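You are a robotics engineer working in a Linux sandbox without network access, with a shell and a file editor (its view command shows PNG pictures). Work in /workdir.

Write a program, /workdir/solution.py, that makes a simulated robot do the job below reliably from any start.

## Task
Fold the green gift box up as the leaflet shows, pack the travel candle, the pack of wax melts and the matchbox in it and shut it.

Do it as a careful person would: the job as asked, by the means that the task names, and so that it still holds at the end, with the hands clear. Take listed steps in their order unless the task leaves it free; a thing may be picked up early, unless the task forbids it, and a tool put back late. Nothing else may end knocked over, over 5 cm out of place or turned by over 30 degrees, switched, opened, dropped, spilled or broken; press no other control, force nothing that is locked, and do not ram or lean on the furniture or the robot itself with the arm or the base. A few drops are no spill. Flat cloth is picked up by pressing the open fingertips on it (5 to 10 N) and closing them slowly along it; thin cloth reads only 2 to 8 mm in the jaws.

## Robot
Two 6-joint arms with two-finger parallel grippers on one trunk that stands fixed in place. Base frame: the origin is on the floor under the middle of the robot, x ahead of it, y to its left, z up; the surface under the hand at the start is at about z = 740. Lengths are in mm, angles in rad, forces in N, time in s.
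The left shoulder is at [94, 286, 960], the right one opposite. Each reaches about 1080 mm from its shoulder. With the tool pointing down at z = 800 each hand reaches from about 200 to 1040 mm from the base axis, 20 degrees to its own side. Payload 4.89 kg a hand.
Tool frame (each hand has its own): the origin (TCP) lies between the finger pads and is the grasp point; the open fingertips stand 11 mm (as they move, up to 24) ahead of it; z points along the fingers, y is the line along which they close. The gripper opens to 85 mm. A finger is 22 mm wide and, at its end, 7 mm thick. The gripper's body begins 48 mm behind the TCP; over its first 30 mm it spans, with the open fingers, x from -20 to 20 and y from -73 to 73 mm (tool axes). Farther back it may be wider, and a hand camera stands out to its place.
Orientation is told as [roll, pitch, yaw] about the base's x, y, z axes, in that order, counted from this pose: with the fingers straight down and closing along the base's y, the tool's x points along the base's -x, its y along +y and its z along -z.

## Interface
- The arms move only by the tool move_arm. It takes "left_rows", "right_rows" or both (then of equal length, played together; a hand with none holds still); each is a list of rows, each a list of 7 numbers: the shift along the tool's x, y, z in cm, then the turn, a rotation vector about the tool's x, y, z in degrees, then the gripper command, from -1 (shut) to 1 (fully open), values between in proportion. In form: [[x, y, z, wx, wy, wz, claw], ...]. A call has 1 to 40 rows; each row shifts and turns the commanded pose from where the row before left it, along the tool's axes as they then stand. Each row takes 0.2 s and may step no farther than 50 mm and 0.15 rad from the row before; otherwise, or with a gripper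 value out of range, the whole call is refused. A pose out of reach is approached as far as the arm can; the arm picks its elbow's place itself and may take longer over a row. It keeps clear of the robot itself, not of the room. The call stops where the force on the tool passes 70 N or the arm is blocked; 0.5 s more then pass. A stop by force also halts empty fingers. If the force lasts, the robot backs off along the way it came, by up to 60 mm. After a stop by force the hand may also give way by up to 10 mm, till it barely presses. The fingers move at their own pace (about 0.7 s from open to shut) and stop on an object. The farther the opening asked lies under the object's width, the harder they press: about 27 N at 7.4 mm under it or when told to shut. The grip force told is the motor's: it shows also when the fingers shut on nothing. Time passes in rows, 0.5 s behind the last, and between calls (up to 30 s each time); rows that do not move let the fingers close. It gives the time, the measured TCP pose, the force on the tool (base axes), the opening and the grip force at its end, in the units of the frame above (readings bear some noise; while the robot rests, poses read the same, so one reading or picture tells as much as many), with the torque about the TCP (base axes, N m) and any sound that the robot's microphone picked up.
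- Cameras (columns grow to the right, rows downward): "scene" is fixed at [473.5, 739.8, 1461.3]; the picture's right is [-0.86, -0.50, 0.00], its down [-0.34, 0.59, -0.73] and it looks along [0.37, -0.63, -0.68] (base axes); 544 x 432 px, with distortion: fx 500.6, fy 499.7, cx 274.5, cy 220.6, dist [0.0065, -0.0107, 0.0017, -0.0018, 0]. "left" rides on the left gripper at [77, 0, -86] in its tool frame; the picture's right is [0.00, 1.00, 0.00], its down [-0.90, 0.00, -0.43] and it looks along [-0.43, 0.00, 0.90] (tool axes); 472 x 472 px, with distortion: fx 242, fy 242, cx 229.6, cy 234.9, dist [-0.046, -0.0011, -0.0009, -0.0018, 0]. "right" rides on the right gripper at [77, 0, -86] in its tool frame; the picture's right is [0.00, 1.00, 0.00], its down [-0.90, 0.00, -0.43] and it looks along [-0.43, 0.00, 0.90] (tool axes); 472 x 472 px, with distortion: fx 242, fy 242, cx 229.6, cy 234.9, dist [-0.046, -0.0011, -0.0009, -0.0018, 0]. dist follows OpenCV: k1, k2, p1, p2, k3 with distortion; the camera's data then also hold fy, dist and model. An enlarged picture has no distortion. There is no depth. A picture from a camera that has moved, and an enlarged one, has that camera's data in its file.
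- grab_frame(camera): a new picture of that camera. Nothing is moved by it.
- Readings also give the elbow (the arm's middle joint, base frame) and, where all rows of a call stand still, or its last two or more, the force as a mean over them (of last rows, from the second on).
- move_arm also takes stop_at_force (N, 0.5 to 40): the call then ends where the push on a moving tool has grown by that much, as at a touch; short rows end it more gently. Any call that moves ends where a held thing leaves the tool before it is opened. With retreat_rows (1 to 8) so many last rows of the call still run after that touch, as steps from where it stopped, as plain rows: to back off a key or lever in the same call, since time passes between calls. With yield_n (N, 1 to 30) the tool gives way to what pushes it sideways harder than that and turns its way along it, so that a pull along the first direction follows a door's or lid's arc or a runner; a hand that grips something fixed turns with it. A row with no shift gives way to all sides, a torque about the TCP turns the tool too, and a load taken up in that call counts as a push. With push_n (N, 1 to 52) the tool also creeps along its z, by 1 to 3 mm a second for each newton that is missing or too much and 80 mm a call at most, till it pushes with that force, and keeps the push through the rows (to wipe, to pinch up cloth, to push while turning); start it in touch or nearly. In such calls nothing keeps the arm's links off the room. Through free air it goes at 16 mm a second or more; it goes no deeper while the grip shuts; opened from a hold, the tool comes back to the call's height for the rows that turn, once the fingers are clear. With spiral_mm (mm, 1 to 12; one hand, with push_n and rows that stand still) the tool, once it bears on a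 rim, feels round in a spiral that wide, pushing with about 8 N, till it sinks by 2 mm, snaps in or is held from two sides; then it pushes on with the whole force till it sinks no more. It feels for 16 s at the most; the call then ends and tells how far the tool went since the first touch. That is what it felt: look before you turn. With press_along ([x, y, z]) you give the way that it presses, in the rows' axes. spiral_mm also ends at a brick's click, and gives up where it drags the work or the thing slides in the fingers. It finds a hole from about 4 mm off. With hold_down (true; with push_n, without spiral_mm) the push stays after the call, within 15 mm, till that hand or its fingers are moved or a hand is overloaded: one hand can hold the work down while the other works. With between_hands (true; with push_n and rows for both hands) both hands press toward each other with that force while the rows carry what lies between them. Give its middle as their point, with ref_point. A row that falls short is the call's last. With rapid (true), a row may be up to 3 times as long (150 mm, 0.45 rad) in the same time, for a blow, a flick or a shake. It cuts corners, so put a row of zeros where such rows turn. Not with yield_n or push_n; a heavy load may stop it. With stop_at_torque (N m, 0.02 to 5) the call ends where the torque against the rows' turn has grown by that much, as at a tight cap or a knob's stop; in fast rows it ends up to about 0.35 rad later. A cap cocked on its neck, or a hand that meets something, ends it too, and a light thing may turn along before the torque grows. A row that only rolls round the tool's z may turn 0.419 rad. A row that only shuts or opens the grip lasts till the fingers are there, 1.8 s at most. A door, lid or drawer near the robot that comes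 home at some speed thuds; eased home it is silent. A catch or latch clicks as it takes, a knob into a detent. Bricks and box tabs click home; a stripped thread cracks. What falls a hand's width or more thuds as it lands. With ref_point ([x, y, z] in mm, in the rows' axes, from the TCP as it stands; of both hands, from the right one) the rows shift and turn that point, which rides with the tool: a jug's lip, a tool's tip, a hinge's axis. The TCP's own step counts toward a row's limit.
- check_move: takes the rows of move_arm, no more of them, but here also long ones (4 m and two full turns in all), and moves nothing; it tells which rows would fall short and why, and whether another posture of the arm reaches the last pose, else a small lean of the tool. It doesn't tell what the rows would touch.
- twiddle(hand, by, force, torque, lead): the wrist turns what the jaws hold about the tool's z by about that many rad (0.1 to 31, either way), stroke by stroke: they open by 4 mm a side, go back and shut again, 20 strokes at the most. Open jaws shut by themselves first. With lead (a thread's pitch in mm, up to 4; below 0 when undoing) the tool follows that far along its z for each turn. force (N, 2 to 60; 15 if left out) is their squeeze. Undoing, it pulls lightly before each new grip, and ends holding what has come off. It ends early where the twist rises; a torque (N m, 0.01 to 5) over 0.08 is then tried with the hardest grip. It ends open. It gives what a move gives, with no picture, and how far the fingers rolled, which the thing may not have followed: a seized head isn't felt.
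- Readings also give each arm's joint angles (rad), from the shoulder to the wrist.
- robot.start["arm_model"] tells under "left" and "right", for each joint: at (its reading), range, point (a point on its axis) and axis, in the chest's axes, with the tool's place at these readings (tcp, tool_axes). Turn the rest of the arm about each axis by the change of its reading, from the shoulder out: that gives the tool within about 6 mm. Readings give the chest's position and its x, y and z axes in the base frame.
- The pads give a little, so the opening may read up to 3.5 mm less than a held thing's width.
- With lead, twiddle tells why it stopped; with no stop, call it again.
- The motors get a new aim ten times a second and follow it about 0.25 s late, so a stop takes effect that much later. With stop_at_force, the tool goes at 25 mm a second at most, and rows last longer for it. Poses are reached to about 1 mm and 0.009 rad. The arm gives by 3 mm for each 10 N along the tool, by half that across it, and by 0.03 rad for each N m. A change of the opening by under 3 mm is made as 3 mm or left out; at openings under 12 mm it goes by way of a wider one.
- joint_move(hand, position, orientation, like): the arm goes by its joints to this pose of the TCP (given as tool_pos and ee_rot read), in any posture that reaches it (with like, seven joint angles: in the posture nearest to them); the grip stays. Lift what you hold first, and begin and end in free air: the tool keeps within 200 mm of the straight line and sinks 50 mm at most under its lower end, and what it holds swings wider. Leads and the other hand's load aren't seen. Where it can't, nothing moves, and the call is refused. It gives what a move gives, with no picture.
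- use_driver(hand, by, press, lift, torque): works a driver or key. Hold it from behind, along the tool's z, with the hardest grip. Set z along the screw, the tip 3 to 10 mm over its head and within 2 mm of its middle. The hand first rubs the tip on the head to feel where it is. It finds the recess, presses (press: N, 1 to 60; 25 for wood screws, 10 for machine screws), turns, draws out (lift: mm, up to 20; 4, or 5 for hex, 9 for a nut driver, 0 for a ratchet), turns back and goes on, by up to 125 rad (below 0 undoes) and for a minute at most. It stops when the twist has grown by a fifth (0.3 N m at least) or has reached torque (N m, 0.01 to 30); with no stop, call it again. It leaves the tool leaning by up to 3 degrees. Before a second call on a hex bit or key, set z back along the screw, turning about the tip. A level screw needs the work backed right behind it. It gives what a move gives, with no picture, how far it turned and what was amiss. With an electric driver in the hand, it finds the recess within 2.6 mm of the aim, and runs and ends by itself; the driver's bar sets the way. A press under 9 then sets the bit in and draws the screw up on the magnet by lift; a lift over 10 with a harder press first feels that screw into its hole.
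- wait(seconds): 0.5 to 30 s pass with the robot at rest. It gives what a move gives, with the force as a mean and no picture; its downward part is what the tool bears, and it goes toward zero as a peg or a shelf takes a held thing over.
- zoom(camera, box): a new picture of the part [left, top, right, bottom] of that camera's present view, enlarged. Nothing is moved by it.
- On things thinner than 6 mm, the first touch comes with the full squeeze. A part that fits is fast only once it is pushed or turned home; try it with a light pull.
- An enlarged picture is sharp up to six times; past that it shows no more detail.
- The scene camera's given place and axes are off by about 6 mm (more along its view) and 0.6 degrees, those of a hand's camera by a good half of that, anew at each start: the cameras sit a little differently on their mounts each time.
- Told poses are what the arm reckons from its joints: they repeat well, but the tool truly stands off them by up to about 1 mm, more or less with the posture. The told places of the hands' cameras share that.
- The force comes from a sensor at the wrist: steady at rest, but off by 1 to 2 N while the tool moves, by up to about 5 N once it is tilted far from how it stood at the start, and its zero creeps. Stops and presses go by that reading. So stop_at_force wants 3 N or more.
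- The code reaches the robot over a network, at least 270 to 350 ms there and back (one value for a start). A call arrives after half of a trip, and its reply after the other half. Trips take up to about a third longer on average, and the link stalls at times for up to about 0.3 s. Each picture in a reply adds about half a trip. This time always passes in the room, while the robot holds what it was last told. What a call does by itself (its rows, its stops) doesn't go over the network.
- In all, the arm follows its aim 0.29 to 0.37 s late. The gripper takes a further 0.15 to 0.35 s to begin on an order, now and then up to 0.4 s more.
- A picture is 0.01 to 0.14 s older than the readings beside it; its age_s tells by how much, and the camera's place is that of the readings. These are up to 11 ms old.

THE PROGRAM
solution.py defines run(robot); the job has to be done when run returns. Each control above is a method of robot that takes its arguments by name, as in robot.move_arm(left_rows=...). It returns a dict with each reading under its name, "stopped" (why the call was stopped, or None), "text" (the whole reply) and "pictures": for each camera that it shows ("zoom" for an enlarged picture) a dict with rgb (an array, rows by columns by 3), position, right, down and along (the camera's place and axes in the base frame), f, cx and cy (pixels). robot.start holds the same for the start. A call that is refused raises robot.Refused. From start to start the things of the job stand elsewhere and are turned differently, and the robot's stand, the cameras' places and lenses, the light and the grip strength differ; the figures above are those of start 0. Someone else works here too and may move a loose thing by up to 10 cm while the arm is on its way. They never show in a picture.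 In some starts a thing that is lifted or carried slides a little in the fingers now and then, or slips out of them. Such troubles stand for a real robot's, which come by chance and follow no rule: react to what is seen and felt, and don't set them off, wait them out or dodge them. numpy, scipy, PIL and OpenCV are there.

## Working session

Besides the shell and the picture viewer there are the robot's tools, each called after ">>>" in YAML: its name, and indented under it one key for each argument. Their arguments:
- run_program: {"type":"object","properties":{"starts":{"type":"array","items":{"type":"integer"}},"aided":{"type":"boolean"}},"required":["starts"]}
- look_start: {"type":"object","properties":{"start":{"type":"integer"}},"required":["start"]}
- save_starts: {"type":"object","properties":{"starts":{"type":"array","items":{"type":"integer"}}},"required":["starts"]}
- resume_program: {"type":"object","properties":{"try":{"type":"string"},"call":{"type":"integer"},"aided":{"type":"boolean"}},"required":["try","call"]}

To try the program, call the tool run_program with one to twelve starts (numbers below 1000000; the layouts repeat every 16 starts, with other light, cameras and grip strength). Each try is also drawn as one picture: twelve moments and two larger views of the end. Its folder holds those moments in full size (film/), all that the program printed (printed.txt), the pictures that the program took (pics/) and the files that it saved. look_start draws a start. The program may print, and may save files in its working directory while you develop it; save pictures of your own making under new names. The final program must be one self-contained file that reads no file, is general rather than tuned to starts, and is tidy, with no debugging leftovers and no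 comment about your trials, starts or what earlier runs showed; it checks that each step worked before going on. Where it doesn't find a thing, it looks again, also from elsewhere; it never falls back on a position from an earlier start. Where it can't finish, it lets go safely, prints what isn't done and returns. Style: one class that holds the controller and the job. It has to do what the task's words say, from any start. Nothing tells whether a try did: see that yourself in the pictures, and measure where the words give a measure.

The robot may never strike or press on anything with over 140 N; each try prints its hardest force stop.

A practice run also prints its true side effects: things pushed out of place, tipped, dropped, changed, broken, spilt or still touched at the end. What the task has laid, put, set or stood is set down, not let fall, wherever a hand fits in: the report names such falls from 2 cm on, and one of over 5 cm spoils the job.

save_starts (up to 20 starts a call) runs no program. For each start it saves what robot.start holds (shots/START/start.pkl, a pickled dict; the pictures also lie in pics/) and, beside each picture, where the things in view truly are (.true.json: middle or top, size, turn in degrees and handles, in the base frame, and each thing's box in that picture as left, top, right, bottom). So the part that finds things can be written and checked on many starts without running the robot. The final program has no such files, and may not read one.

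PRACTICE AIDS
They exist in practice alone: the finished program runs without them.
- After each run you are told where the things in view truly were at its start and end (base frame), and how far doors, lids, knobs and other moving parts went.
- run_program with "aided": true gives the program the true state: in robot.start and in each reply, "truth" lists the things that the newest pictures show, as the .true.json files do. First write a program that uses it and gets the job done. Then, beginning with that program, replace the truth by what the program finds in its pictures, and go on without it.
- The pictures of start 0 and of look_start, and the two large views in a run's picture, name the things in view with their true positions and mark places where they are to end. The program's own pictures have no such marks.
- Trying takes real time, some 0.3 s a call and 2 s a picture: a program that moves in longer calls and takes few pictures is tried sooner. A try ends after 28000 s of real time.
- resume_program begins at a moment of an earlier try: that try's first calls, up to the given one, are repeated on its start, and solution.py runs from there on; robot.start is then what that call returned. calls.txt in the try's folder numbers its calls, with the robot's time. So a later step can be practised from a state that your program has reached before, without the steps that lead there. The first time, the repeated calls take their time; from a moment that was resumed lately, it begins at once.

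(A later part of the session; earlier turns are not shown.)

```bash
cd /workdir && cat parts/a_head.py parts/b_paths.py parts/c_move.py
```

```text
"""Folds a roll-end gift box from its flat blank, packs three things in it and shuts it."""
import itertools
import re

import cv2
import numpy as np
from scipy.optimize import least_squares
from scipy.spatial import cKDTree
from scipy.spatial.transform import Rotation

HANDS = ("left", "right")
SIDE = {"left": -1, "right": 1}
OTHER = {"left": "right", "right": "left"}
TOOL_DOWN = np.diag([-1.0, 1.0, -1.0])
X, Y, UP = np.eye(3)
TABLE_Z = 740.0
# The upper corner of the kitchen counter, with some margin, from the near left corner of the table's top.
COUNTER = np.array([177.0, -328.0, 185.0])

# The left arm; the right one is its mirror image.
ARM_BASE, UPPER_ARM, FOREARM, NECK, HAND = np.array([60.0, 420.0, 960.0]), 425.0, 392.0, 100.0, 242.0
SHOULDER_INSET, FOREARM_INSET, WRIST_INSET = 138.0, 7.0, 134.0
JOINT_LOW, JOINT_HIGH = np.array([[-2.9, -1.6, 0.22, -1.1, 0.3, -3.0], [2.9, 1.9, 2.75, 4.7, 2.84, 3.0]])
LEVERS = np.array([850.0, 850.0, 600.0, 300.0, 270.0, 100.0])
HAND_CAMERA = np.array([77.0, 0.0, -86.0])

# The things in packing order: length, width, height, where each is set down and how far it is then pushed aside.
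CANDLE, MELTS, MATCHBOX = "travel candle", "pack of wax melts", "matchbox"
THINGS = {
    CANDLE: dict(size=(56, 56, 26), place=(18, 12), push=(27, 5), bite=11, offset=0),
    MELTS: dict(size=(72, 40, 18), place=(-26, 4), push=(-26, 0), bite=11, offset=0),
    MATCHBOX: dict(size=(56, 36, 17), place=(-4, -14), push=None, bite=9, offset=4),
}

LABEL = 47.0

# The box, in its own frame: origin under the middle of its floor, x to the right, y towards the lid.
CARD = 1.5
HALF_X, HALF_Y, WALL = 90.7, 53.6, 60.0
EAR_X, WING_X, RIM = 88.4, 82.5, 4.7
LID_Y, TUCK_Y, BALANCE_Y = 113.6, 218.1, 57.0
OVERHANG, KNEE = 28.0, 32.0
STAGES = ("edge", "tipping", "ears", "first wall", "second wall", "closing")


def both_halves(half):
    return half + [(-x, y) for x, y in reversed(half)]


def strip(x0, y0, x1, y1):
    return [(x0, -y0), (x1, -y1), (x1, y1), (x0, y0)]


def blank_panels():
    """For each panel of the flat blank: the panel it hangs on, a point on its crease, the way it points, its outline."""
    ear = [(EAR_X, 56.5), (133, 56.5), (137, 60), (137, 97.5), (113.5, 111.5), (EAR_X, 112.5)]
    wing = [(WING_X, 114.5), (95, 118), (105, 123.5), (122, 141), (135.5, 159), (135.5, 195), (WING_X, 214)]
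    tuck = [(78.5, TUCK_Y), (78.5, 252), (76, 262), (68, 270.5), (57, 273.5)]
    panels = {
        "floor": (None, (0, 0), (0, 1), both_halves([(HALF_X, -HALF_Y), (HALF_X, HALF_Y)])),
        "front": ("floor", (0, -HALF_Y), (0, -1), both_halves([(EAR_X, -HALF_Y), (EAR_X, -113), (10, -113), (7, -105)])),
        "back": ("floor", (0, HALF_Y), (0, 1), both_halves([(EAR_X, HALF_Y), (EAR_X, LID_Y)])),
        "lid": ("back", (0, LID_Y), (0, 1), both_halves([(83.5, LID_Y), (83.5, TUCK_Y)])),
        "tuck": ("lid", (0, TUCK_Y), (0, 1), both_halves(tuck)),
    }
    for hand, side in SIDE.items():
        for name, parent, crease, outline in [
                ("front ear", "front", EAR_X, [(x, -y) for x, y in ear]), ("back ear", "back", EAR_X, ear),
                ("outer", "floor", HALF_X, strip(HALF_X, 54.5, 150.8, 54.5)),
                ("rim", hand + " outer", 150.8, strip(150.8, 54.5, 155.5, 52)),
                ("inner", hand + " rim", 155.5, strip(155.5, 51.5, 215, 48.5)), ("wing", "lid", WING_X, wing)]:
            panels[f"{hand} {name}"] = parent, (side * crease, 0), (side, 0), [(side * x, y) for x, y in outline]
    return panels


PANELS = blank_panels()


def vec(*values):
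    return np.array(values, float)


def unit(v):
    return np.asarray(v, float) / np.linalg.norm(v, axis=-1, keepdims=True)


def dot(a, b):
    return np.sum(a * b, axis=-1)


def sin(degrees):
    return np.sin(np.radians(degrees))


def cos(degrees):
    return np.cos(np.radians(degrees))


def wrap(degrees):
    return (degrees + 180) % 360 - 180


def turn(axis, degrees):
    return cv2.Rodrigues(unit(axis) * np.radians(degrees))[0]


def rigid(position=(0, 0, 0), axes=np.eye(3)):
    pose = np.eye(4)
    pose[:3, :3], pose[:3, 3] = axes, position
    return pose


def flat(x, y, heading=0.0, z=0.0):
    return rigid((x, y, z), turn(UP, heading))


def hinge(point, axis, degrees):
    """The motion that turns space about a line."""
    axes = turn(axis, degrees)
    return rigid(np.asarray(point, float) - axes @ point, axes)


def carry(pose, points):
    return np.asarray(points, float) @ pose[:3, :3].T + pose[:3, 3]


def within(frame, pose):
    """A pose as seen from a frame."""
    return np.linalg.solve(frame, pose)


def shifted(pose, by):
    return rigid(by) @ pose


def backed(pose, by):
    return pose @ rigid((0, 0, -by))


def heading_of(pose):
    return np.degrees(np.arctan2(pose[1, 0], pose[0, 0]))


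def gap(a, b):
    return np.linalg.norm(a[:3, 3] - b[:3, 3])


def turn_between(a, b):
    return Rotation.from_matrix(a[:3, :3].T @ b[:3, :3]).as_rotvec()


def blend(a, b, share):
    return rigid(a[:3, 3] + share * (b[:3, 3] - a[:3, 3]), a[:3, :3] @ cv2.Rodrigues(share * turn_between(a, b))[0])


def tip_ahead(opening):
    """How far the fingertips stand ahead of the tool's origin."""
    return np.interp(opening, [0, 20, 40, 60, 85], [24, 24, 22.2, 18.6, 11])


def tool(tip, along, camera, opening=0.0, finger=None):
    """The tool pose that points along `along`, camera to the side of `camera`, with `tip` between the
    fingertips or, given `finger`, at the inner edge of the fingertip that lies on that side."""
    z = unit(along)
    x = unit(np.asarray(camera, float) - z * (z @ camera))
    y = np.cross(z, x)
    origin = np.asarray(tip, float) - tip_ahead(opening) * z
    if finger is not None:
        origin = origin - np.sign(y @ finger) * y * opening / 2
    return rigid(origin, np.column_stack([x, y, z]))


def touching(panel, spot, along, camera):
    """The pose of a shut hand whose fingertips touch the outer face of a panel at `spot` (as on the flat blank)."""
    pose = tool((0, 0, 0), along, camera)
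    corners = carry(pose, [(x * sx, y * sy, z) for sx in (-1, 1) for sy in (-1, 1)
                           for x, y, z in ((11, 0, 24), (11, 5.8, 24), (7, 13, 17.5))])
    inward = panel[:3, 2]
    depth = corners @ inward
    weights = np.exp((depth - depth.max()) / 2.5)
    contact = weights @ corners / weights.sum()
    contact += inward * (depth.max() - contact @ inward)
    return shifted(pose, carry(panel, (*spot, 0)) - contact)


def folded(name, angles):
    """Where a panel of the flat blank goes when the creases stand at `angles`."""
    parent, crease, (dx, dy), _ = PANELS[name]
    if parent is None:
        return np.eye(4)
    return folded(parent, angles) @ hinge((*crease, CARD / 2), (dy, -dx, 0), angles.get(name, 0.0))


def outline_of(name):
    return np.array([(x, y, CARD / 2) for x, y in PANELS[name][3]])


def edge_points(name, spacing):
    """Points along a panel's outline, and the outline's direction at each."""
    points, ways, corners = [], [], outline_of(name)
    for a, b in zip(corners, np.roll(corners, -1, 0)):
        count = max(1, round(np.linalg.norm(b - a) / spacing))
        points += [a + (b - a) * (k + 0.5) / count for k in range(count)]
        ways += [unit(b - a)] * count
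    return np.array(points), np.array(ways)


def face_points(name):
    """Points all over a panel."""
    edge = edge_points(name, 12)[0]
    return np.vstack([edge.mean(0) + share * (edge - edge.mean(0)) for share in (1.0, 0.7, 0.35)])


EDGES = {name: edge_points(name, 5) for name in PANELS}
FACES = {name: face_points(name) for name in PANELS}


def card_points(angles):
    return np.vstack([carry(folded(name, angles), points) for name, points in FACES.items()])


def top_points(name):
    """Points all over a thing's top, in the frame of its middle."""
    points = grid(np.linspace(-0.5, 0.5, 11), np.linspace(-0.5, 0.5, 11), 0.5).reshape(-1, 3)
    if name == CANDLE:
        points[:, :2] *= 0.5 / np.maximum(0.5, np.hypot(*points[:, :2].T))[:, None]
    return points * THINGS[name]["size"]


def solve_arm(hand, poses):
    """The elbow-up joint angles for tool poses; a row of NaN for a pose out of reach."""
    poses = np.reshape(poses, (-1, 4, 4)) * vec(1, -SIDE[hand], 1, 1)[:, None]
    x, z = poses[:, :3, 0], poses[:, :3, 2]
    wrist = poses[:, :3, 3] - HAND * z - ARM_BASE
    with np.errstate(invalid="ignore"):
        bearing = np.arctan2(wrist[:, 1], wrist[:, 0]) + np.arcsin(WRIST_INSET / np.hypot(wrist[:, 0], wrist[:, 1]))
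        out = np.outer(np.cos(bearing), X) + np.outer(np.sin(bearing), Y)
        across = np.cross(UP, out)
        neck = unit(np.cross(z, across))
        far, high = dot(wrist - NECK * neck, out), (wrist - NECK * neck)[:, 2]
        elbow = np.arccos((far ** 2 + high ** 2 - UPPER_ARM ** 2 - FOREARM ** 2) / (2 * UPPER_ARM * FOREARM))
        shoulder = np.arctan2(far, high) - np.arctan2(FOREARM * np.sin(elbow), UPPER_ARM + FOREARM * np.cos(elbow))
        joints = np.column_stack([-bearing, shoulder, elbow, shoulder + elbow + np.arctan2(neck[:, 2], dot(neck, out)),
                                  np.arccos(-dot(z, across)), np.arctan2(dot(np.cross(neck, x), z), -dot(neck, x))])
    joints[~((joints > JOINT_LOW) & (joints < JOINT_HIGH)).all(1)] = np.nan
    return joints


def place_arm(hand, joints, opening=85.0):
    """The tool poses at these joint angles, and for each the balls (x, y, z, radius) that enclose the arm."""
    bearing, shoulder, elbow, pitch, tilt, roll = np.reshape(joints, (-1, 6)).T[:, :, None]
    out = np.cos(bearing) * X - np.sin(bearing) * Y
    across = np.cross(UP, out)
    start = ARM_BASE - SHOULDER_INSET * across
    bend = start + UPPER_ARM * (np.sin(shoulder) * out + np.cos(shoulder) * UP)
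    inner_bend = bend + (SHOULDER_INSET - FOREARM_INSET) * across
    end = inner_bend + FOREARM * (np.sin(shoulder + elbow) * out + np.cos(shoulder + elbow) * UP)
    nape = end - (WRIST_INSET - FOREARM_INSET) * across
    neck = np.cos(pitch - shoulder - elbow) * out + np.sin(pitch - shoulder - elbow) * UP
    z = np.sin(tilt) * np.cross(across, neck) - np.cos(tilt) * across
    x = np.sin(roll) * np.cross(z, neck) - np.cos(roll) * neck
    y, tcp = np.cross(z, x), nape + NECK * neck + HAND * z
    links = [(start, bend, 62, 6), (bend - 20 * across, inner_bend, 62, 3), (inner_bend, end, 48, 8),
             (end + 15 * across, nape, 45, 4), (nape - 20 * neck, nape + NECK * neck, 45, 3),
             (tcp - 275 * z, tcp - 100 * z, 43, 6), (tcp - 35 * x - 102 * z, tcp + 78 * x - 100 * z, 24, 4),
             (tcp - 50 * y - 66 * z, tcp + 50 * y - 66 * z, 25, 4)]
    for way in (-1, 1):
        tip = tcp + way * (opening / 2 + 3) * y + (tip_ahead(opening) - 10) * z
        links.append((tip, tip + way * 7 * y - 42 * z, 13, 3))
    mirror = vec(1, -SIDE[hand], 1)
    balls = np.concatenate([np.dstack([np.linspace(a, b, count, axis=1) * mirror, np.full((len(a), count), radius)])
                            for a, b, radius, count in links], axis=1)
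    poses = np.tile(np.eye(4), (len(tcp), 1, 1))
    poses[:, :3] = np.stack([x * mirror, np.cross(z * mirror, x * mirror), z * mirror, tcp * mirror], axis=2)
    return poses, balls


def swept(hand, poses):
    """The balls that enclose the arm at any of these tool poses."""
    balls = place_arm(hand, solve_arm(hand, poses))[1].reshape(-1, 4)
    return balls[~np.isnan(balls[:, 0])]


def as_balls(points, radius):
    return np.c_[points, np.full(len(points), radius)]


def room_between(balls, others):
    """For each posture of an arm, the least distance to any of the other balls."""
    others = np.reshape(others, (-1, 4))
    apart = np.linalg.norm(balls[:, :, None, :3] - others[:, :3], axis=3) - balls[:, :, None, 3] - others[:, 3]
    return apart.min(axis=(1, 2))


def reachable(hand, poses):
    return not np.isnan(solve_arm(hand, poses)).any()


def camera_pose(picture):
    return rigid(picture["position"], np.column_stack([picture[axis] for axis in ("right", "down", "along")]))


def is_card(colour):
    return (colour[..., 0] < -0.17) & (colour[..., 1] < -0.08)


def is_wood(colour):
    red, blue, value = np.moveaxis(colour, -1, 0)
    return (red > 0) & (red < 0.6) & (blue < -0.25) & (value > 30) & (red - blue > np.interp(value, [80, 180], [0.6, 0.42]))


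def is_thing(name, colour, shade):
    """The melts are purple, the matchbox is red, and the candle tin has a white label on top. In the shade all is
    darker and warmer."""
    red, blue, value = np.moveaxis(colour, -1, 0)
    if name == MELTS:
        return (red > 0.08) & (blue > 0.18 - shade) & (value > 40 - 50 * shade)
    if name == MATCHBOX:
        return (red > 0.58 + shade / 2) & (blue > -0.5 - shade) & (red + blue > 0.3) & (value > 50 - 80 * shade)
    return (red > -0.09) & (red < 0.17 + shade) & (blue > -0.27 - shade) & (blue < 0.11) & (value > 105 - 250 * shade)


def grid(xs, ys, z=0.0):
    return np.dstack([*np.meshgrid(xs, ys), np.full((len(ys), len(xs)), z)])


def disc(radius):
    return cv2.getStructuringElement(cv2.MORPH_ELLIPSE, (2 * round(radius) + 1,) * 2)


# Hand poses in the box's frame.

def table_pin(hand, panel):
    """Shut fingertips just over the floor or the tuck flap of the flat card, the hand leaning to its own side."""
    x, y, lean = {"floor": (55, 22, -0.2), "tuck": (62, 255, 0.3)}[panel]
    return tool((SIDE[hand] * x, y, 7), (-0.8 * SIDE[hand], -lean, -1), -Y)


def front_grip(hand, angle=90.0, tipped=0.0):
    """The hand holds the front wall at `angle`, with the floor `tipped` about its back crease."""
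    side = SIDE[hand]
    grip = tool((35 * side, -HALF_Y - 23, CARD / 2), (-side * sin(25), cos(25), 0), side * X)
    return hinge((0, HALF_Y, CARD / 2), -X, tipped) @ folded("front", {"front": angle}) @ grip


def tipping_path(hand):
    """The floor is tipped over until the back crease is folded far enough to stay up."""
    return [shifted(front_grip(hand, 50 - 68 * tipped / 140, tipped), (1 + sin(tipped)) * UP) for tipped in range(0, 141, 10)]


def ear_path(hand, wall):
    """The fingertips sweep an ear round to 160 degrees, from where it springs back to a right angle."""
    side, way = SIDE[hand], {"front": -1, "back": 1}[wall]
    name, path = f"{hand} {wall} ear", []
    for angle in range(-35, 161, 15):
        if wall == "back":
            # The hand turns its narrow side to the lid's wing, which swings forward with the back wall.
            stand, lean = 60, np.interp(angle, [0, 80, 130, 160], [0.1, -0.65, -0.65, -0.55])
            out, roll = np.interp(angle, [70, 130], [1.15, 0.8]), np.interp(angle, [15, 120], [0, 85])
        else:
            stand, lean, out, roll = 90, np.interp(angle, [0, 160], [0.2, -0.1]), 0.45, 0
        panel = folded(name, {wall: stand, name: angle})
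        pose = touching(panel, (side * (EAR_X + 36), way * (HALF_Y + 26)), (-side * out, -way * lean, -1),
                        (side * cos(roll), -sin(roll), 0))
        path.append(shifted(pose, UP * max(0.0, 17 - carry(pose, (0, 0, 24))[2])))
< truncated lines 366-500 >
...5), (69, -10), (70, -20), (78, -20), (86, -16)):
        tip = carry(folded("lid", {"back": 90, "lid": lid}), (SIDE[hand] * 30, TUCK_Y - 24, 0))
        path.append(tool(tip, (0, sin(lean), -cos(lean)), SIDE[hand] * X, KNEE, Y))
    return path


def poses_of(path):
    return np.array([step[0] if isinstance(step, tuple) else step for step in path])


def moved(frame, path):
    return [(frame @ step[0], step[1]) if isinstance(step, tuple) else frame @ step for step in path]


# What the two hands do at the same time, stage by stage, for choosing where the box is to lie.

def edge_stage(holder):
    grip, pin = front_grip(holder, 30), table_pin(OTHER[holder], "floor")
    return [{holder: [backed(grip, 45), grip, front_grip(holder, 50)], OTHER[holder]: [shifted(pin, 30 * UP), pin]}]


def tipping_stage(holder):
    pin = table_pin(OTHER[holder], "tuck")
    return [{holder: tipping_path(holder), OTHER[holder]: [shifted(pin, 30 * UP), pin]}]


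def ear_stage(holder):
    scenes = [{holder: [front_grip(holder, 10, 80), front_grip(holder, 142)]},
              {hand: [front_grip(hand), backed(front_grip(hand), 55)] for hand in HANDS}]
    return scenes + [{OTHER[hand]: [front_grip(OTHER[hand])], hand: ear_path(hand, "back") + ear_path(hand, "front")}
                     for hand in HANDS]


def first_wall_stage(hand, swing):
    other = OTHER[hand]
    return [{other: [motion @ front_grip(other) for motion in tilting_motions(hand, swing)]},
            {other: [front_grip(other)], hand: side_wall_path(hand)},
            {other: [backed(ear_grip(other, 62), 50), ear_grip(other, 62), ear_grip(other, 89)]},
            {other: [ear_grip(other, 89)], hand: rolling_path(hand) + [backed(wall_grip(hand), 55)]}]


def second_wall_stage(hand):
    other = OTHER[hand]
    return [{other: [motion @ wall_grip(other) for motion in tilting_motions(hand, 0)]},
            {other: [wall_grip(other)], hand: side_wall_path(hand) + rolling_path(hand)}]


def closing_stage(closer):
    holder = OTHER[closer]
    return [{closer: [backed(wall_grip(closer), 60), wall_grip(closer)], holder: wing_path(holder)},
            {holder: [backed(wall_grip(holder), 60), wall_grip(holder)],
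             closer: wing_path(closer) + tuck_path(closer) + [backed(tuck_fork(closer, *angles), 50) for angles in ((0, 0), (8, 52))]},
            {holder: [shifted(rim_hold(holder), 40 * UP), rim_hold(holder)],
             closer: curling_path(closer) + lid_path(closer)},
            {closer: [pose for name in THINGS for pose in packing_path(name)]},
            *({hand: [shifted(rim_press(hand), 30 * UP)]} for hand in HANDS)]


class GiftBoxJob:
    """A step that fails for good raises RuntimeError."""

    def __init__(self, robot):
        self.robot = robot
        self.now = robot.start
        self.aim = {hand: self.pose(hand) for hand in HANDS}
        self.jaw = {hand: min(85.0, self.now[hand + "_opening"]) for hand in HANDS}
        self.busy, self.yielding = set(), set()
        self.load = dict.fromkeys(HANDS)
        self.clicks = 0
        self.mount = {camera: np.eye(4) for camera in ("scene", *HANDS)}
        self.calibrated = False
        self.first_pictures = robot.start["pictures"]
        self.on_hand = {hand: within(self.pose(hand), camera_pose(self.first_pictures[hand])) for hand in HANDS}
        # Until the table is seen, all that lies ahead at its height counts as solid.
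        self.table, self.ends, self.clutter = flat(300, 0, -90, TABLE_Z), vec(-700, 700), None
        self.box, self.angles = None, {}
        self.things, self.packed = {}, []
        self.places, self.holder, self.closer, self.swing = {}, None, None, None

    # ------------------------------------------------------------------ moving

    def pose(self, hand):
        axes = Rotation.from_euler("xyz", self.now[hand + "_ee_rot"]).as_matrix() @ TOOL_DOWN
        return rigid(self.now[hand + "_tool_pos"], axes)

    def joints(self, hand):
        return np.delete(self.now[hand + "_joint angles"], 2)

    def arm(self, hand):
        return place_arm(hand, self.joints(hand), self.jaw[hand])[1]

    def go(self, hand, *path, step=30.0, twist=0.12, **options):
        """Moves through poses or (pose, opening) pairs; None stands still for a row.
        Returns whether the end was reached without a touch or the loss of the load."""
        goals, pose, opening = [], self.aim[hand], self.jaw[hand]
        for entry in path:
            goal, width = entry if isinstance(entry, tuple) else (entry, opening)
            goal = pose if goal is None else goal
            need = max(gap(pose, goal) / step, np.linalg.norm(turn_between(pose, goal)) / twist)
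            count = max(1, int(np.ceil(need - 1e-6)))
            goals += [(blend(pose, goal, k / count), opening + (width - opening) * k / count) for k in range(1, count + 1)]
            pose, opening = goal, width
        if hand not in self.yielding:
            self.make_way(OTHER[hand], swept(hand, [pose for pose, _ in goals[::-2]]))
        for first in range(0, len(goals), 40):
            stopped, row = self.send(hand, goals[first:first + 40], options)
            if not stopped:
                continue
            if "left the tool" in stopped:
                # Card that slides off the pads counts as lost, too.
                rest = goals[first + row - 1:]
                return not self.load[hand] and self.go(hand, *rest, step=step * 1.05, twist=twist * 1.05, **options)
            if "stop_at_force" in options:
                return False
            raise RuntimeError(f"the {hand} hand was {stopped}")
        return True

    def send(self, hand, goals, options):
        """Plays up to 40 rows and keeps track of the commanded pose. Returns why and in which row it stopped."""
        poses = [self.aim[hand]] + [pose for pose, _ in goals]
        rows = [[*map(float, within(a, b)[:3, 3] / 10), *map(float, np.degrees(turn_between(a, b))),
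                 float(np.clip(opening / 42.5 - 1, -1, 1))] for a, (b, opening) in zip(poses, goals)]
        self.take_reply(self.robot.move_arm(**{hand + "_rows": rows}, **options))
        stopped, at, row = self.now["stopped"], self.pose(hand), len(goals)
        self.aim[hand] = poses[-1]
        if stopped:
            named = re.search(r"row (\d+)", stopped)
            row = min(int(named.group(1)), row) if named else 1
            a, line = poses[row - 1], poses[row][:3, 3] - poses[row - 1][:3, 3]
            on_line = "row's line" in stopped and line @ line > 0.01
            self.aim[hand] = shifted(a, line * ((at - a)[:3, 3] @ line) / (line @ line)) if on_line else at
        elif hand + " hand out of reach" in self.now["text"]:
            self.aim[hand] = at
        elif "push_n" in options:
            self.aim[hand] = rigid(at[:3, 3] - 5 * UP, poses[-1][:3, :3])
        self.jaw[hand] = goals[row - 1][1]
        return stopped, row

    def take_reply(self, reply):
        self.now = reply
        self.clicks += sum(sounds.count("click") for sounds in re.findall(r"heard:(.*)", reply["text"]))

    def settle(self, hand):
        """In free air, the commanded pose is the measured one."""
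        at = self.pose(hand)
        self.aim[hand] = blend(self.aim[hand], at, 1.0 if gap(at, self.aim[hand]) > 1.6 else 0.3)

    def set_jaw(self, hand, opening):
        self.go(hand, (None, opening), None, None)

    def withdraw(self, hand, by=55.0, up=0.0, opening=None):
        if opening is not None:
            self.set_jaw(hand, opening)
        self.go(hand, shifted(backed(self.aim[hand], by), up * UP))
        self.settle(hand)
        self.busy.discard(hand)

    def press(self, hand, newtons, *path, **options):
        """Presses down on what lies under the fingertips, along a path if one is given."""
        down = self.aim[hand][:3, :3].T @ -UP
        return self.go(hand, *(path or [None] * 5), push_n=newtons, press_along=down.tolist(), **options)

    def wait(self, seconds):
        self.take_reply(self.robot.wait(seconds=seconds))

    def room(self, balls, near=()):
        """For each posture, the arm's least distance to the furniture, the robot's beam and the points `near`."""
        radius, outer = balls[..., 3], np.arange(balls.shape[1]) >= 17
        x, y, z = np.moveaxis(carry(np.linalg.inv(self.table), balls[..., :3]), -1, 0)
        inside = np.minimum(x - self.ends[0], self.ends[1] - x)
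        apart = [np.linalg.norm(np.maximum(0, [-inside, -y, z]), axis=0) + 25 * (radius < 20),
                 np.linalg.norm(np.maximum(0, np.dstack([x - self.ends[0], y, z]) - COUNTER), axis=2),
                 np.where(outer, np.hypot(*np.maximum(0, [balls[..., 0] - 175, balls[..., 2] - 798])), np.inf),
                 np.where(np.arange(balls.shape[1]) >= 24, inside + 60, np.inf)]
        if self.clutter is not None:
            apart.append(np.hypot(self.clutter.query(np.dstack([x, y]))[0], np.maximum(0, z - 290)))
        if len(near):
            apart.append(cKDTree(near).query(balls[..., :3], distance_upper_bound=150)[0])
        return (np.min(apart, axis=0) - radius).min(1)

    def loose_points(self, without=None):
        """Points on the card and on the things that lie about."""
        points = [] if self.box is None else [carry(self.box, card_points(self.angles))]
        points += [carry(pose, top_points(name)) for name, pose in self.things.items() if name != without]
        return np.vstack(points + [np.zeros((0, 3))])

    def route(self, hand, goal, opening, beside):
        """Postures that lead to the goal clear of everything, `beside` being the other arm; or None."""
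        def ways_out(pose):
            inward = unit(ARM_BASE * (1, -SIDE[hand], 0) - pose[:3, 3] * (1, 1, 0))
            joints = solve_arm(hand, [shifted(backed(pose, back), up * UP + pull * inward) for back, up, pull in (
                (0, 0, 0), (60, 0, 0), (0, 60, 0), (0, 140, 0), (0, 230, 0), (60, 100, 0), (0, 70, 70), (0, 170, 130))])
            return joints[~np.isnan(joints[:, 0])]

        def postures(corners):
            return np.vstack([corners[:1]] + [np.linspace(a, b, int(abs(b - a) @ LEVERS / 25) + 2)[1:]
                                              for a, b in zip(corners, corners[1:])])

        def is_clear(joints):
            poses, balls = place_arm(hand, joints, max(opening, self.jaw[hand]))
            if self.load[hand]:
                balls = np.hstack([balls, np.c_[poses[:, :3] @ (0, 0, 24, 1), np.full(len(poses), 38)][:, None]])
            room = self.room(balls, near)
            gone = np.r_[0, np.cumsum(np.linalg.norm(np.diff(balls[:, 24:, :3], axis=0), axis=2).max(1))]

            def enough(room):
                return (room > np.minimum(22, np.minimum(room[0] + gone / 5, room[-1] + (gone[-1] - gone) / 5)) - 4).all()
            return enough(room) and (beside is None or enough(room_between(balls, beside)))

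        start, end, near = self.joints(hand), solve_arm(hand, goal)[0], self.loose_points(self.load[hand])
        pairs = list(itertools.product([start, *ways_out(self.aim[hand])[1:]], ways_out(goal)))
        random = np.random.default_rng(0)
        detours = [(a, (a + b) / 2 + random.normal(0, 0.35, 6) * (1, 1, 1, 1, 0.6, 0.3), b)
                   for a, b in (pairs[k] for k in random.integers(len(pairs), size=250))]
        for choices in (pairs, [way for way in detours if ((way[1] > JOINT_LOW) & (way[1] < JOINT_HIGH)).all()]):
            for corners in sorted((np.array([start, *via, end]) for via in choices),
                                  key=lambda corners: (abs(np.diff(corners, axis=0)) @ LEVERS).sum()):
                if is_clear(postures(corners)):
                    return [postures(leg) for leg in zip(corners, corners[1:]) if abs(leg[1] - leg[0]).max() > 0.01]
        return None

    def travel(self, hand, goal, opening=None, then=()):
        """Goes to a pose by a clear way. An idle other arm first makes way for this and for the poses `then`."""
        opening = self.jaw[hand] if opening is None else opening
        other, ahead = OTHER[hand], solve_arm(hand, poses_of([goal, *then]))
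        if np.isnan(ahead).any():
            raise RuntimeError(f"the {hand} hand cannot reach its work")
        if other not in self.busy:
            legs = self.route(hand, goal, opening, None) or []
            self.make_way(other, place_arm(hand, np.vstack([ahead] + [leg[::3] for leg in legs]))[1])
        legs = self.route(hand, goal, opening, self.arm(other))
        if legs is None:
            raise RuntimeError(f"the {hand} hand has no clear way")
        return self.follow(hand, legs, goal, opening)

    def follow(self, hand, legs, goal, opening):
        path, step = [], 30 if self.load[hand] else 45
        for leg in legs:
            poses = place_arm(hand, leg)[0]
            rows = np.cumsum([0] + [max(gap(a, b) / step, np.linalg.norm(turn_between(a, b)) / 0.13)
                                    for a, b in zip(poses, poses[1:])])
            marks = np.interp(np.linspace(0, rows[-1], int(rows[-1] * 1.05) + 2)[1:], rows, np.arange(len(leg)))
            path += [*place_arm(hand, leg[0] + np.outer(marks / (len(leg) - 1), leg[-1] - leg[0]))[0], None]
        path = path[:-2] + [goal, goal]
        path = path[:len(path) // 2] + [(pose, opening) for pose in path[len(path) // 2:]]
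        arrived = self.go(hand, *path, step=step, twist=0.13)
        if arrived and gap(self.pose(hand), goal) > 12:
            raise RuntimeError(f"the {hand} hand did not arrive")
        self.settle(hand)
        if arrived and gap(self.aim[hand], goal) > 1.5:
            return self.go(hand, goal)
        return arrived

    def make_way(self, hand, balls):
        """Moves an idle arm out of the way of the other arm's coming postures."""
        if hand in self.busy or not len(balls) or room_between(self.arm(hand), balls)[0] > 15:
            return
        spots = itertools.product(np.arange(self.ends[0] + 180, self.ends[1], 70), (-220, -140, -60, 40, 160, 280), (200, 300, 420))
        joints = solve_arm(hand, [tool(spot, -UP, ARM_BASE * (1, -SIDE[hand], 1) - spot) for spot in carry(self.table, list(spots))])
        joints = joints[joints[:, 2] > 0.5]
        rests, arms = place_arm(hand, joints)
        near, beside = self.loose_points(), self.arm(OTHER[hand])
        for margin in (70, 25):
            roomy = (k for k in np.argsort(abs(joints - self.joints(hand)) @ LEVERS) if min(
                room_between(arms[[k]], balls), room_between(arms[[k]], beside), self.room(arms[[k]], near) + 30) > margin)
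            for k in itertools.islice(roomy, 0, 24, 3):
                legs = self.route(hand, rests[k], self.jaw[hand], beside)
                if legs is not None:
                    self.yielding.add(hand)
                    self.follow(hand, legs, rests[k], self.jaw[hand])
                    self.yielding.clear()
                    return
```

```bash
cd /workdir && sed -n 1,165p parts/b_paths.py
```

```text
# Hand poses in the box's frame.

def table_pin(hand, panel):
    """Shut fingertips just over the floor or the tuck flap of the flat card, the hand leaning to its own side."""
    x, y, lean = {"floor": (55, 22, -0.2), "tuck": (62, 255, 0.3)}[panel]
    return tool((SIDE[hand] * x, y, 7), (-0.8 * SIDE[hand], -lean, -1), -Y)


def front_grip(hand, angle=90.0, tipped=0.0):
    """The hand holds the front wall at `angle`, with the floor `tipped` about its back crease."""
    side = SIDE[hand]
    grip = tool((35 * side, -HALF_Y - 23, CARD / 2), (-side * sin(25), cos(25), 0), side * X)
    return hinge((0, HALF_Y, CARD / 2), -X, tipped) @ folded("front", {"front": angle}) @ grip


def tipping_path(hand):
    """The floor is tipped over until the back crease is folded far enough to stay up."""
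    return [shifted(front_grip(hand, 50 - 68 * tipped / 140, tipped), (1 + sin(tipped)) * UP) for tipped in range(0, 141, 10)]


def ear_path(hand, wall):
    """The fingertips sweep an ear round to 160 degrees, from where it springs back to a right angle."""
    side, way = SIDE[hand], {"front": -1, "back": 1}[wall]
    name, path = f"{hand} {wall} ear", []
    for angle in range(-35, 161, 15):
        if wall == "back":
            # The hand turns its narrow side to the lid's wing, which swings forward with the back wall.
            stand, lean = 60, np.interp(angle, [0, 80, 130, 160], [0.1, -0.65, -0.65, -0.55])
            out, roll = np.interp(angle, [70, 130], [1.15, 0.8]), np.interp(angle, [15, 120], [0, 85])
        else:
            stand, lean, out, roll = 90, np.interp(angle, [0, 160], [0.2, -0.1]), 0.45, 0
        panel = folded(name, {wall: stand, name: angle})
        pose = touching(panel, (side * (EAR_X + 36), way * (HALF_Y + 26)), (-side * out, -way * lean, -1),
                        (side * cos(roll), -sin(roll), 0))
        path.append(shifted(pose, UP * max(0.0, 17 - carry(pose, (0, 0, 24))[2])))
    return [shifted(path[0], (side * 50, 0, 40) if wall == "back" else 70 * UP)] + path


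def ear_grip(hand, angle):
    """The hand holds the back wall at `angle` by its ear."""
    side, name = SIDE[hand], hand + " back ear"
    grip = tool((side * (EAR_X + 22), HALF_Y + 26, CARD / 2), (-side * sin(34), -cos(34), 0), side * X)
    return folded(name, {"back": angle, name: 90}) @ grip


def tilting_motions(towards, swing):
    """The box is tilted over the crease of a side wall, which then stands off the table. A hand that would run out
    of reach swings the box round meanwhile."""
    side = SIDE[towards]
    return [flat(0, 0, -side * swing * share, 1) @ hinge((side * HALF_X, 0, 0), side * Y, 55 * share)
            for share in np.linspace(0, 1, 6)]


def side_wall_path(hand):
    """The fingertips go under the side wall and push it upright."""
    side, path = SIDE[hand], []
    for outer, curl, spot in [(12, 0, 262), (12, 0, 200), (30, 3, 200), (45, 12, 195), (55, 12, 170), (65, 0, 140),
                              (80, 0, 134), (91, 0, 134)]:
        angles = {hand + " outer": outer, hand + " rim": curl, hand + " inner": curl}
        panel = folded(hand + (" inner" if spot > 155 else " outer"), angles)
        path.append(touching(panel, (side * spot, 0), (-side * sin(48), 0, -cos(48)), -Y))
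    path[0][2, 3] = path[1][2, 3] = path[1][2, 3] + 3
    return path


def rolling_path(hand):
    """Poses and openings: one finger rolls the inner wall over while the other backs the outer wall."""
    side, path = SIDE[hand], []
    for outer, curl in [(42, 0), (56, 2), (70, 12), (82, 22), (88, 30)] + [(90, c) for c in (38, 45, 52, 59, 66, 72)]:
        angles = {hand + " outer": outer, hand + " rim": curl, hand + " inner": curl}
        tip = carry(folded(hand + " inner", angles), (side * np.interp(curl, [45, 60], [199, 204]), -4, 0))
        tilt = np.interp(curl, [45, 72], [48, 0])
        opening = max((HALF_X + CARD / 2 - side * tip[0]) / cos(tilt), 58 if curl < 45 else 0)
        path.append((tool(tip, (-side * sin(tilt), 0, -cos(tilt)), -Y, opening, UP - side * X), opening))
    return path


def pinching_path(hand):
    """The jaws bring the inner wall against the outer one. Pushed higher up, it would jam on the floor."""
    side = SIDE[hand]
    return [(tool((side * (HALF_X + CARD / 2), -4, height), -UP, -Y, opening, side * X), opening)
            for opening, height in ((29, 14.5), (24, 11.5), (20, 10), (16, 10), (12, 10.5), (6, 11.5))]


def wall_grip(hand, height=26.0):
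    """The hand holds a finished side wall."""
    return tool((SIDE[hand] * (HALF_X - RIM / 2), -12, height), (0, sin(22), -cos(22)), -Y)


def rim_press(hand):
    """The fingertips rest on a side wall's rim, over the inner wall."""
    side = SIDE[hand]
    return tool((side * (HALF_X - 3.2), -16, 62.5), (0, sin(8), -cos(8)), side * X)


def rim_hold(hand):
    """The fingertips rest on a side wall's outer edge and lean out, which leaves the lid room to pass."""
    side = SIDE[hand]
    return tool((side * (HALF_X + 6.2), -12, 59.2), (-side * sin(25), 0, -cos(25)), side * X)


def thing_grip(name, heading=0.0, lean=10.0):
    """Pose and opening of a hand that holds a thing, in the frame of the thing's middle. As they are left out,
    `heading` and `lean` give the grip for packing."""
    thing = THINGS[name]
    length, width, height = thing["size"]
    across = length if heading % 180 else width
    tip = (thing["offset"] * (across == width), 0, max(height - thing["bite"], 3 + 11 * abs(sin(lean))) - height / 2)
    return flat(0, 0, heading) @ tool(tip, (-sin(lean), 0, -cos(lean)), X, across), across


def thing_grips(name, leans, step):
    return [thing_grip(name, heading, lean) for lean in leans for heading in range(0, 360, 30 if name == CANDLE else step)]


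def packing_path(name, place=None):
    """The thing comes in over the front wall, under the lid's overhang, and down to its place."""
    x, y = place or THINGS[name]["place"]
    pose = flat(x, y, -90, CARD + THINGS[name]["size"][2] / 2) @ thing_grip(name)[0]
    return [shifted(pose, by) for by in ((0, -35 - y, 90), (0, -max(0, y), 62), (0, 0, 8), (0, 0, 0))]


def pushing_path(name):
    """One open finger pushes the thing aside, while the hand tilts to keep the other clear of the wall."""
    thing = THINGS[name]
    (x, y), (dx, dy), (_, width, height) = thing["place"], thing["push"], thing["size"]
    side, lean = np.sign(dx), turn(X, 10)
    return [tool((x - side * (width / 2 + 3.5 * (tilt == 0)) + dx * share, y + dy * share,
                  CARD + height - thing["bite"] + 2 * share),
                 lean @ (side * sin(tilt) * X - cos(tilt) * UP), lean @ -Y, width + 7, -side * X)
            for share, tilt in ((0, 0), (0, 9), (0.25, 16), (0.5, 22), (0.75, 27), (1, 31))]


def wing_path(hand):
    """The fingertips sweep a wing of the upright lid round, from where it springs back to a right angle."""
    side, name, path = SIDE[hand], hand + " wing", []
    for angle in range(-28, 153, 15):
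        lean = np.interp(angle, [0, 60, 120], [0.4, -0.1, -0.7])
        path.append(touching(folded(name, {"back": 87, name: angle}), (side * (WING_X + 42), LID_Y + 48),
                             (-side * 1.2, -lean, -1), side * X))
    return [shifted(path[0], (side * 50, 0, 30))] + path


def tuck_fork(hand, lid, tuck):
    """The jaws straddle the tuck flap. Towards the end they reach its crease, where they push the lid back."""
    spot = (SIDE[hand] * 45, TUCK_Y + np.interp(tuck, [0, 90], [20, 7]), CARD / 2)
    slope = max(27, 93 - lid - tuck)
    return tool(carry(folded("tuck", {"back": 87, "lid": lid, "tuck": tuck}), spot), (0, cos(slope), -sin(slope)), SIDE[hand] * X)


def tuck_path(hand, lid=0.0, tuck=0.0):
    """The jaws fold the tuck flap to a right angle, and bend the lid back meanwhile."""
    return [tuck_fork(hand, *angles) for angles in np.linspace((lid, tuck), (-24, 90), 8)]


def curling_path(hand, lid=0.0, tuck=55.0):
    """The front finger bears on the tuck flap, curls it against the lid's spring, and leads it down behind the front
    wall, while the rear finger takes the lid along."""
    path = []
    for lid, tuck, lean in ((lid, tuck, 5), (max(lid, 18), tuck + 4, 8), (max(lid, 30), 68, 10), (max(lid, 36), 80, 14),
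                            (max(lid, 39), 95, 17), (41, 110, 15), (43, 120, 8), (51, 120, 16), (59, 120, 24), (66, 118, 32)):
        tip = carry(folded("tuck", {"back": 90, "lid": lid, "tuck": tuck}), (SIDE[hand] * 30, TUCK_Y + 30, 0))
        path.append(tool(tip, (0, sin(lean), -cos(lean)), SIDE[hand] * X, KNEE, -Y))
```

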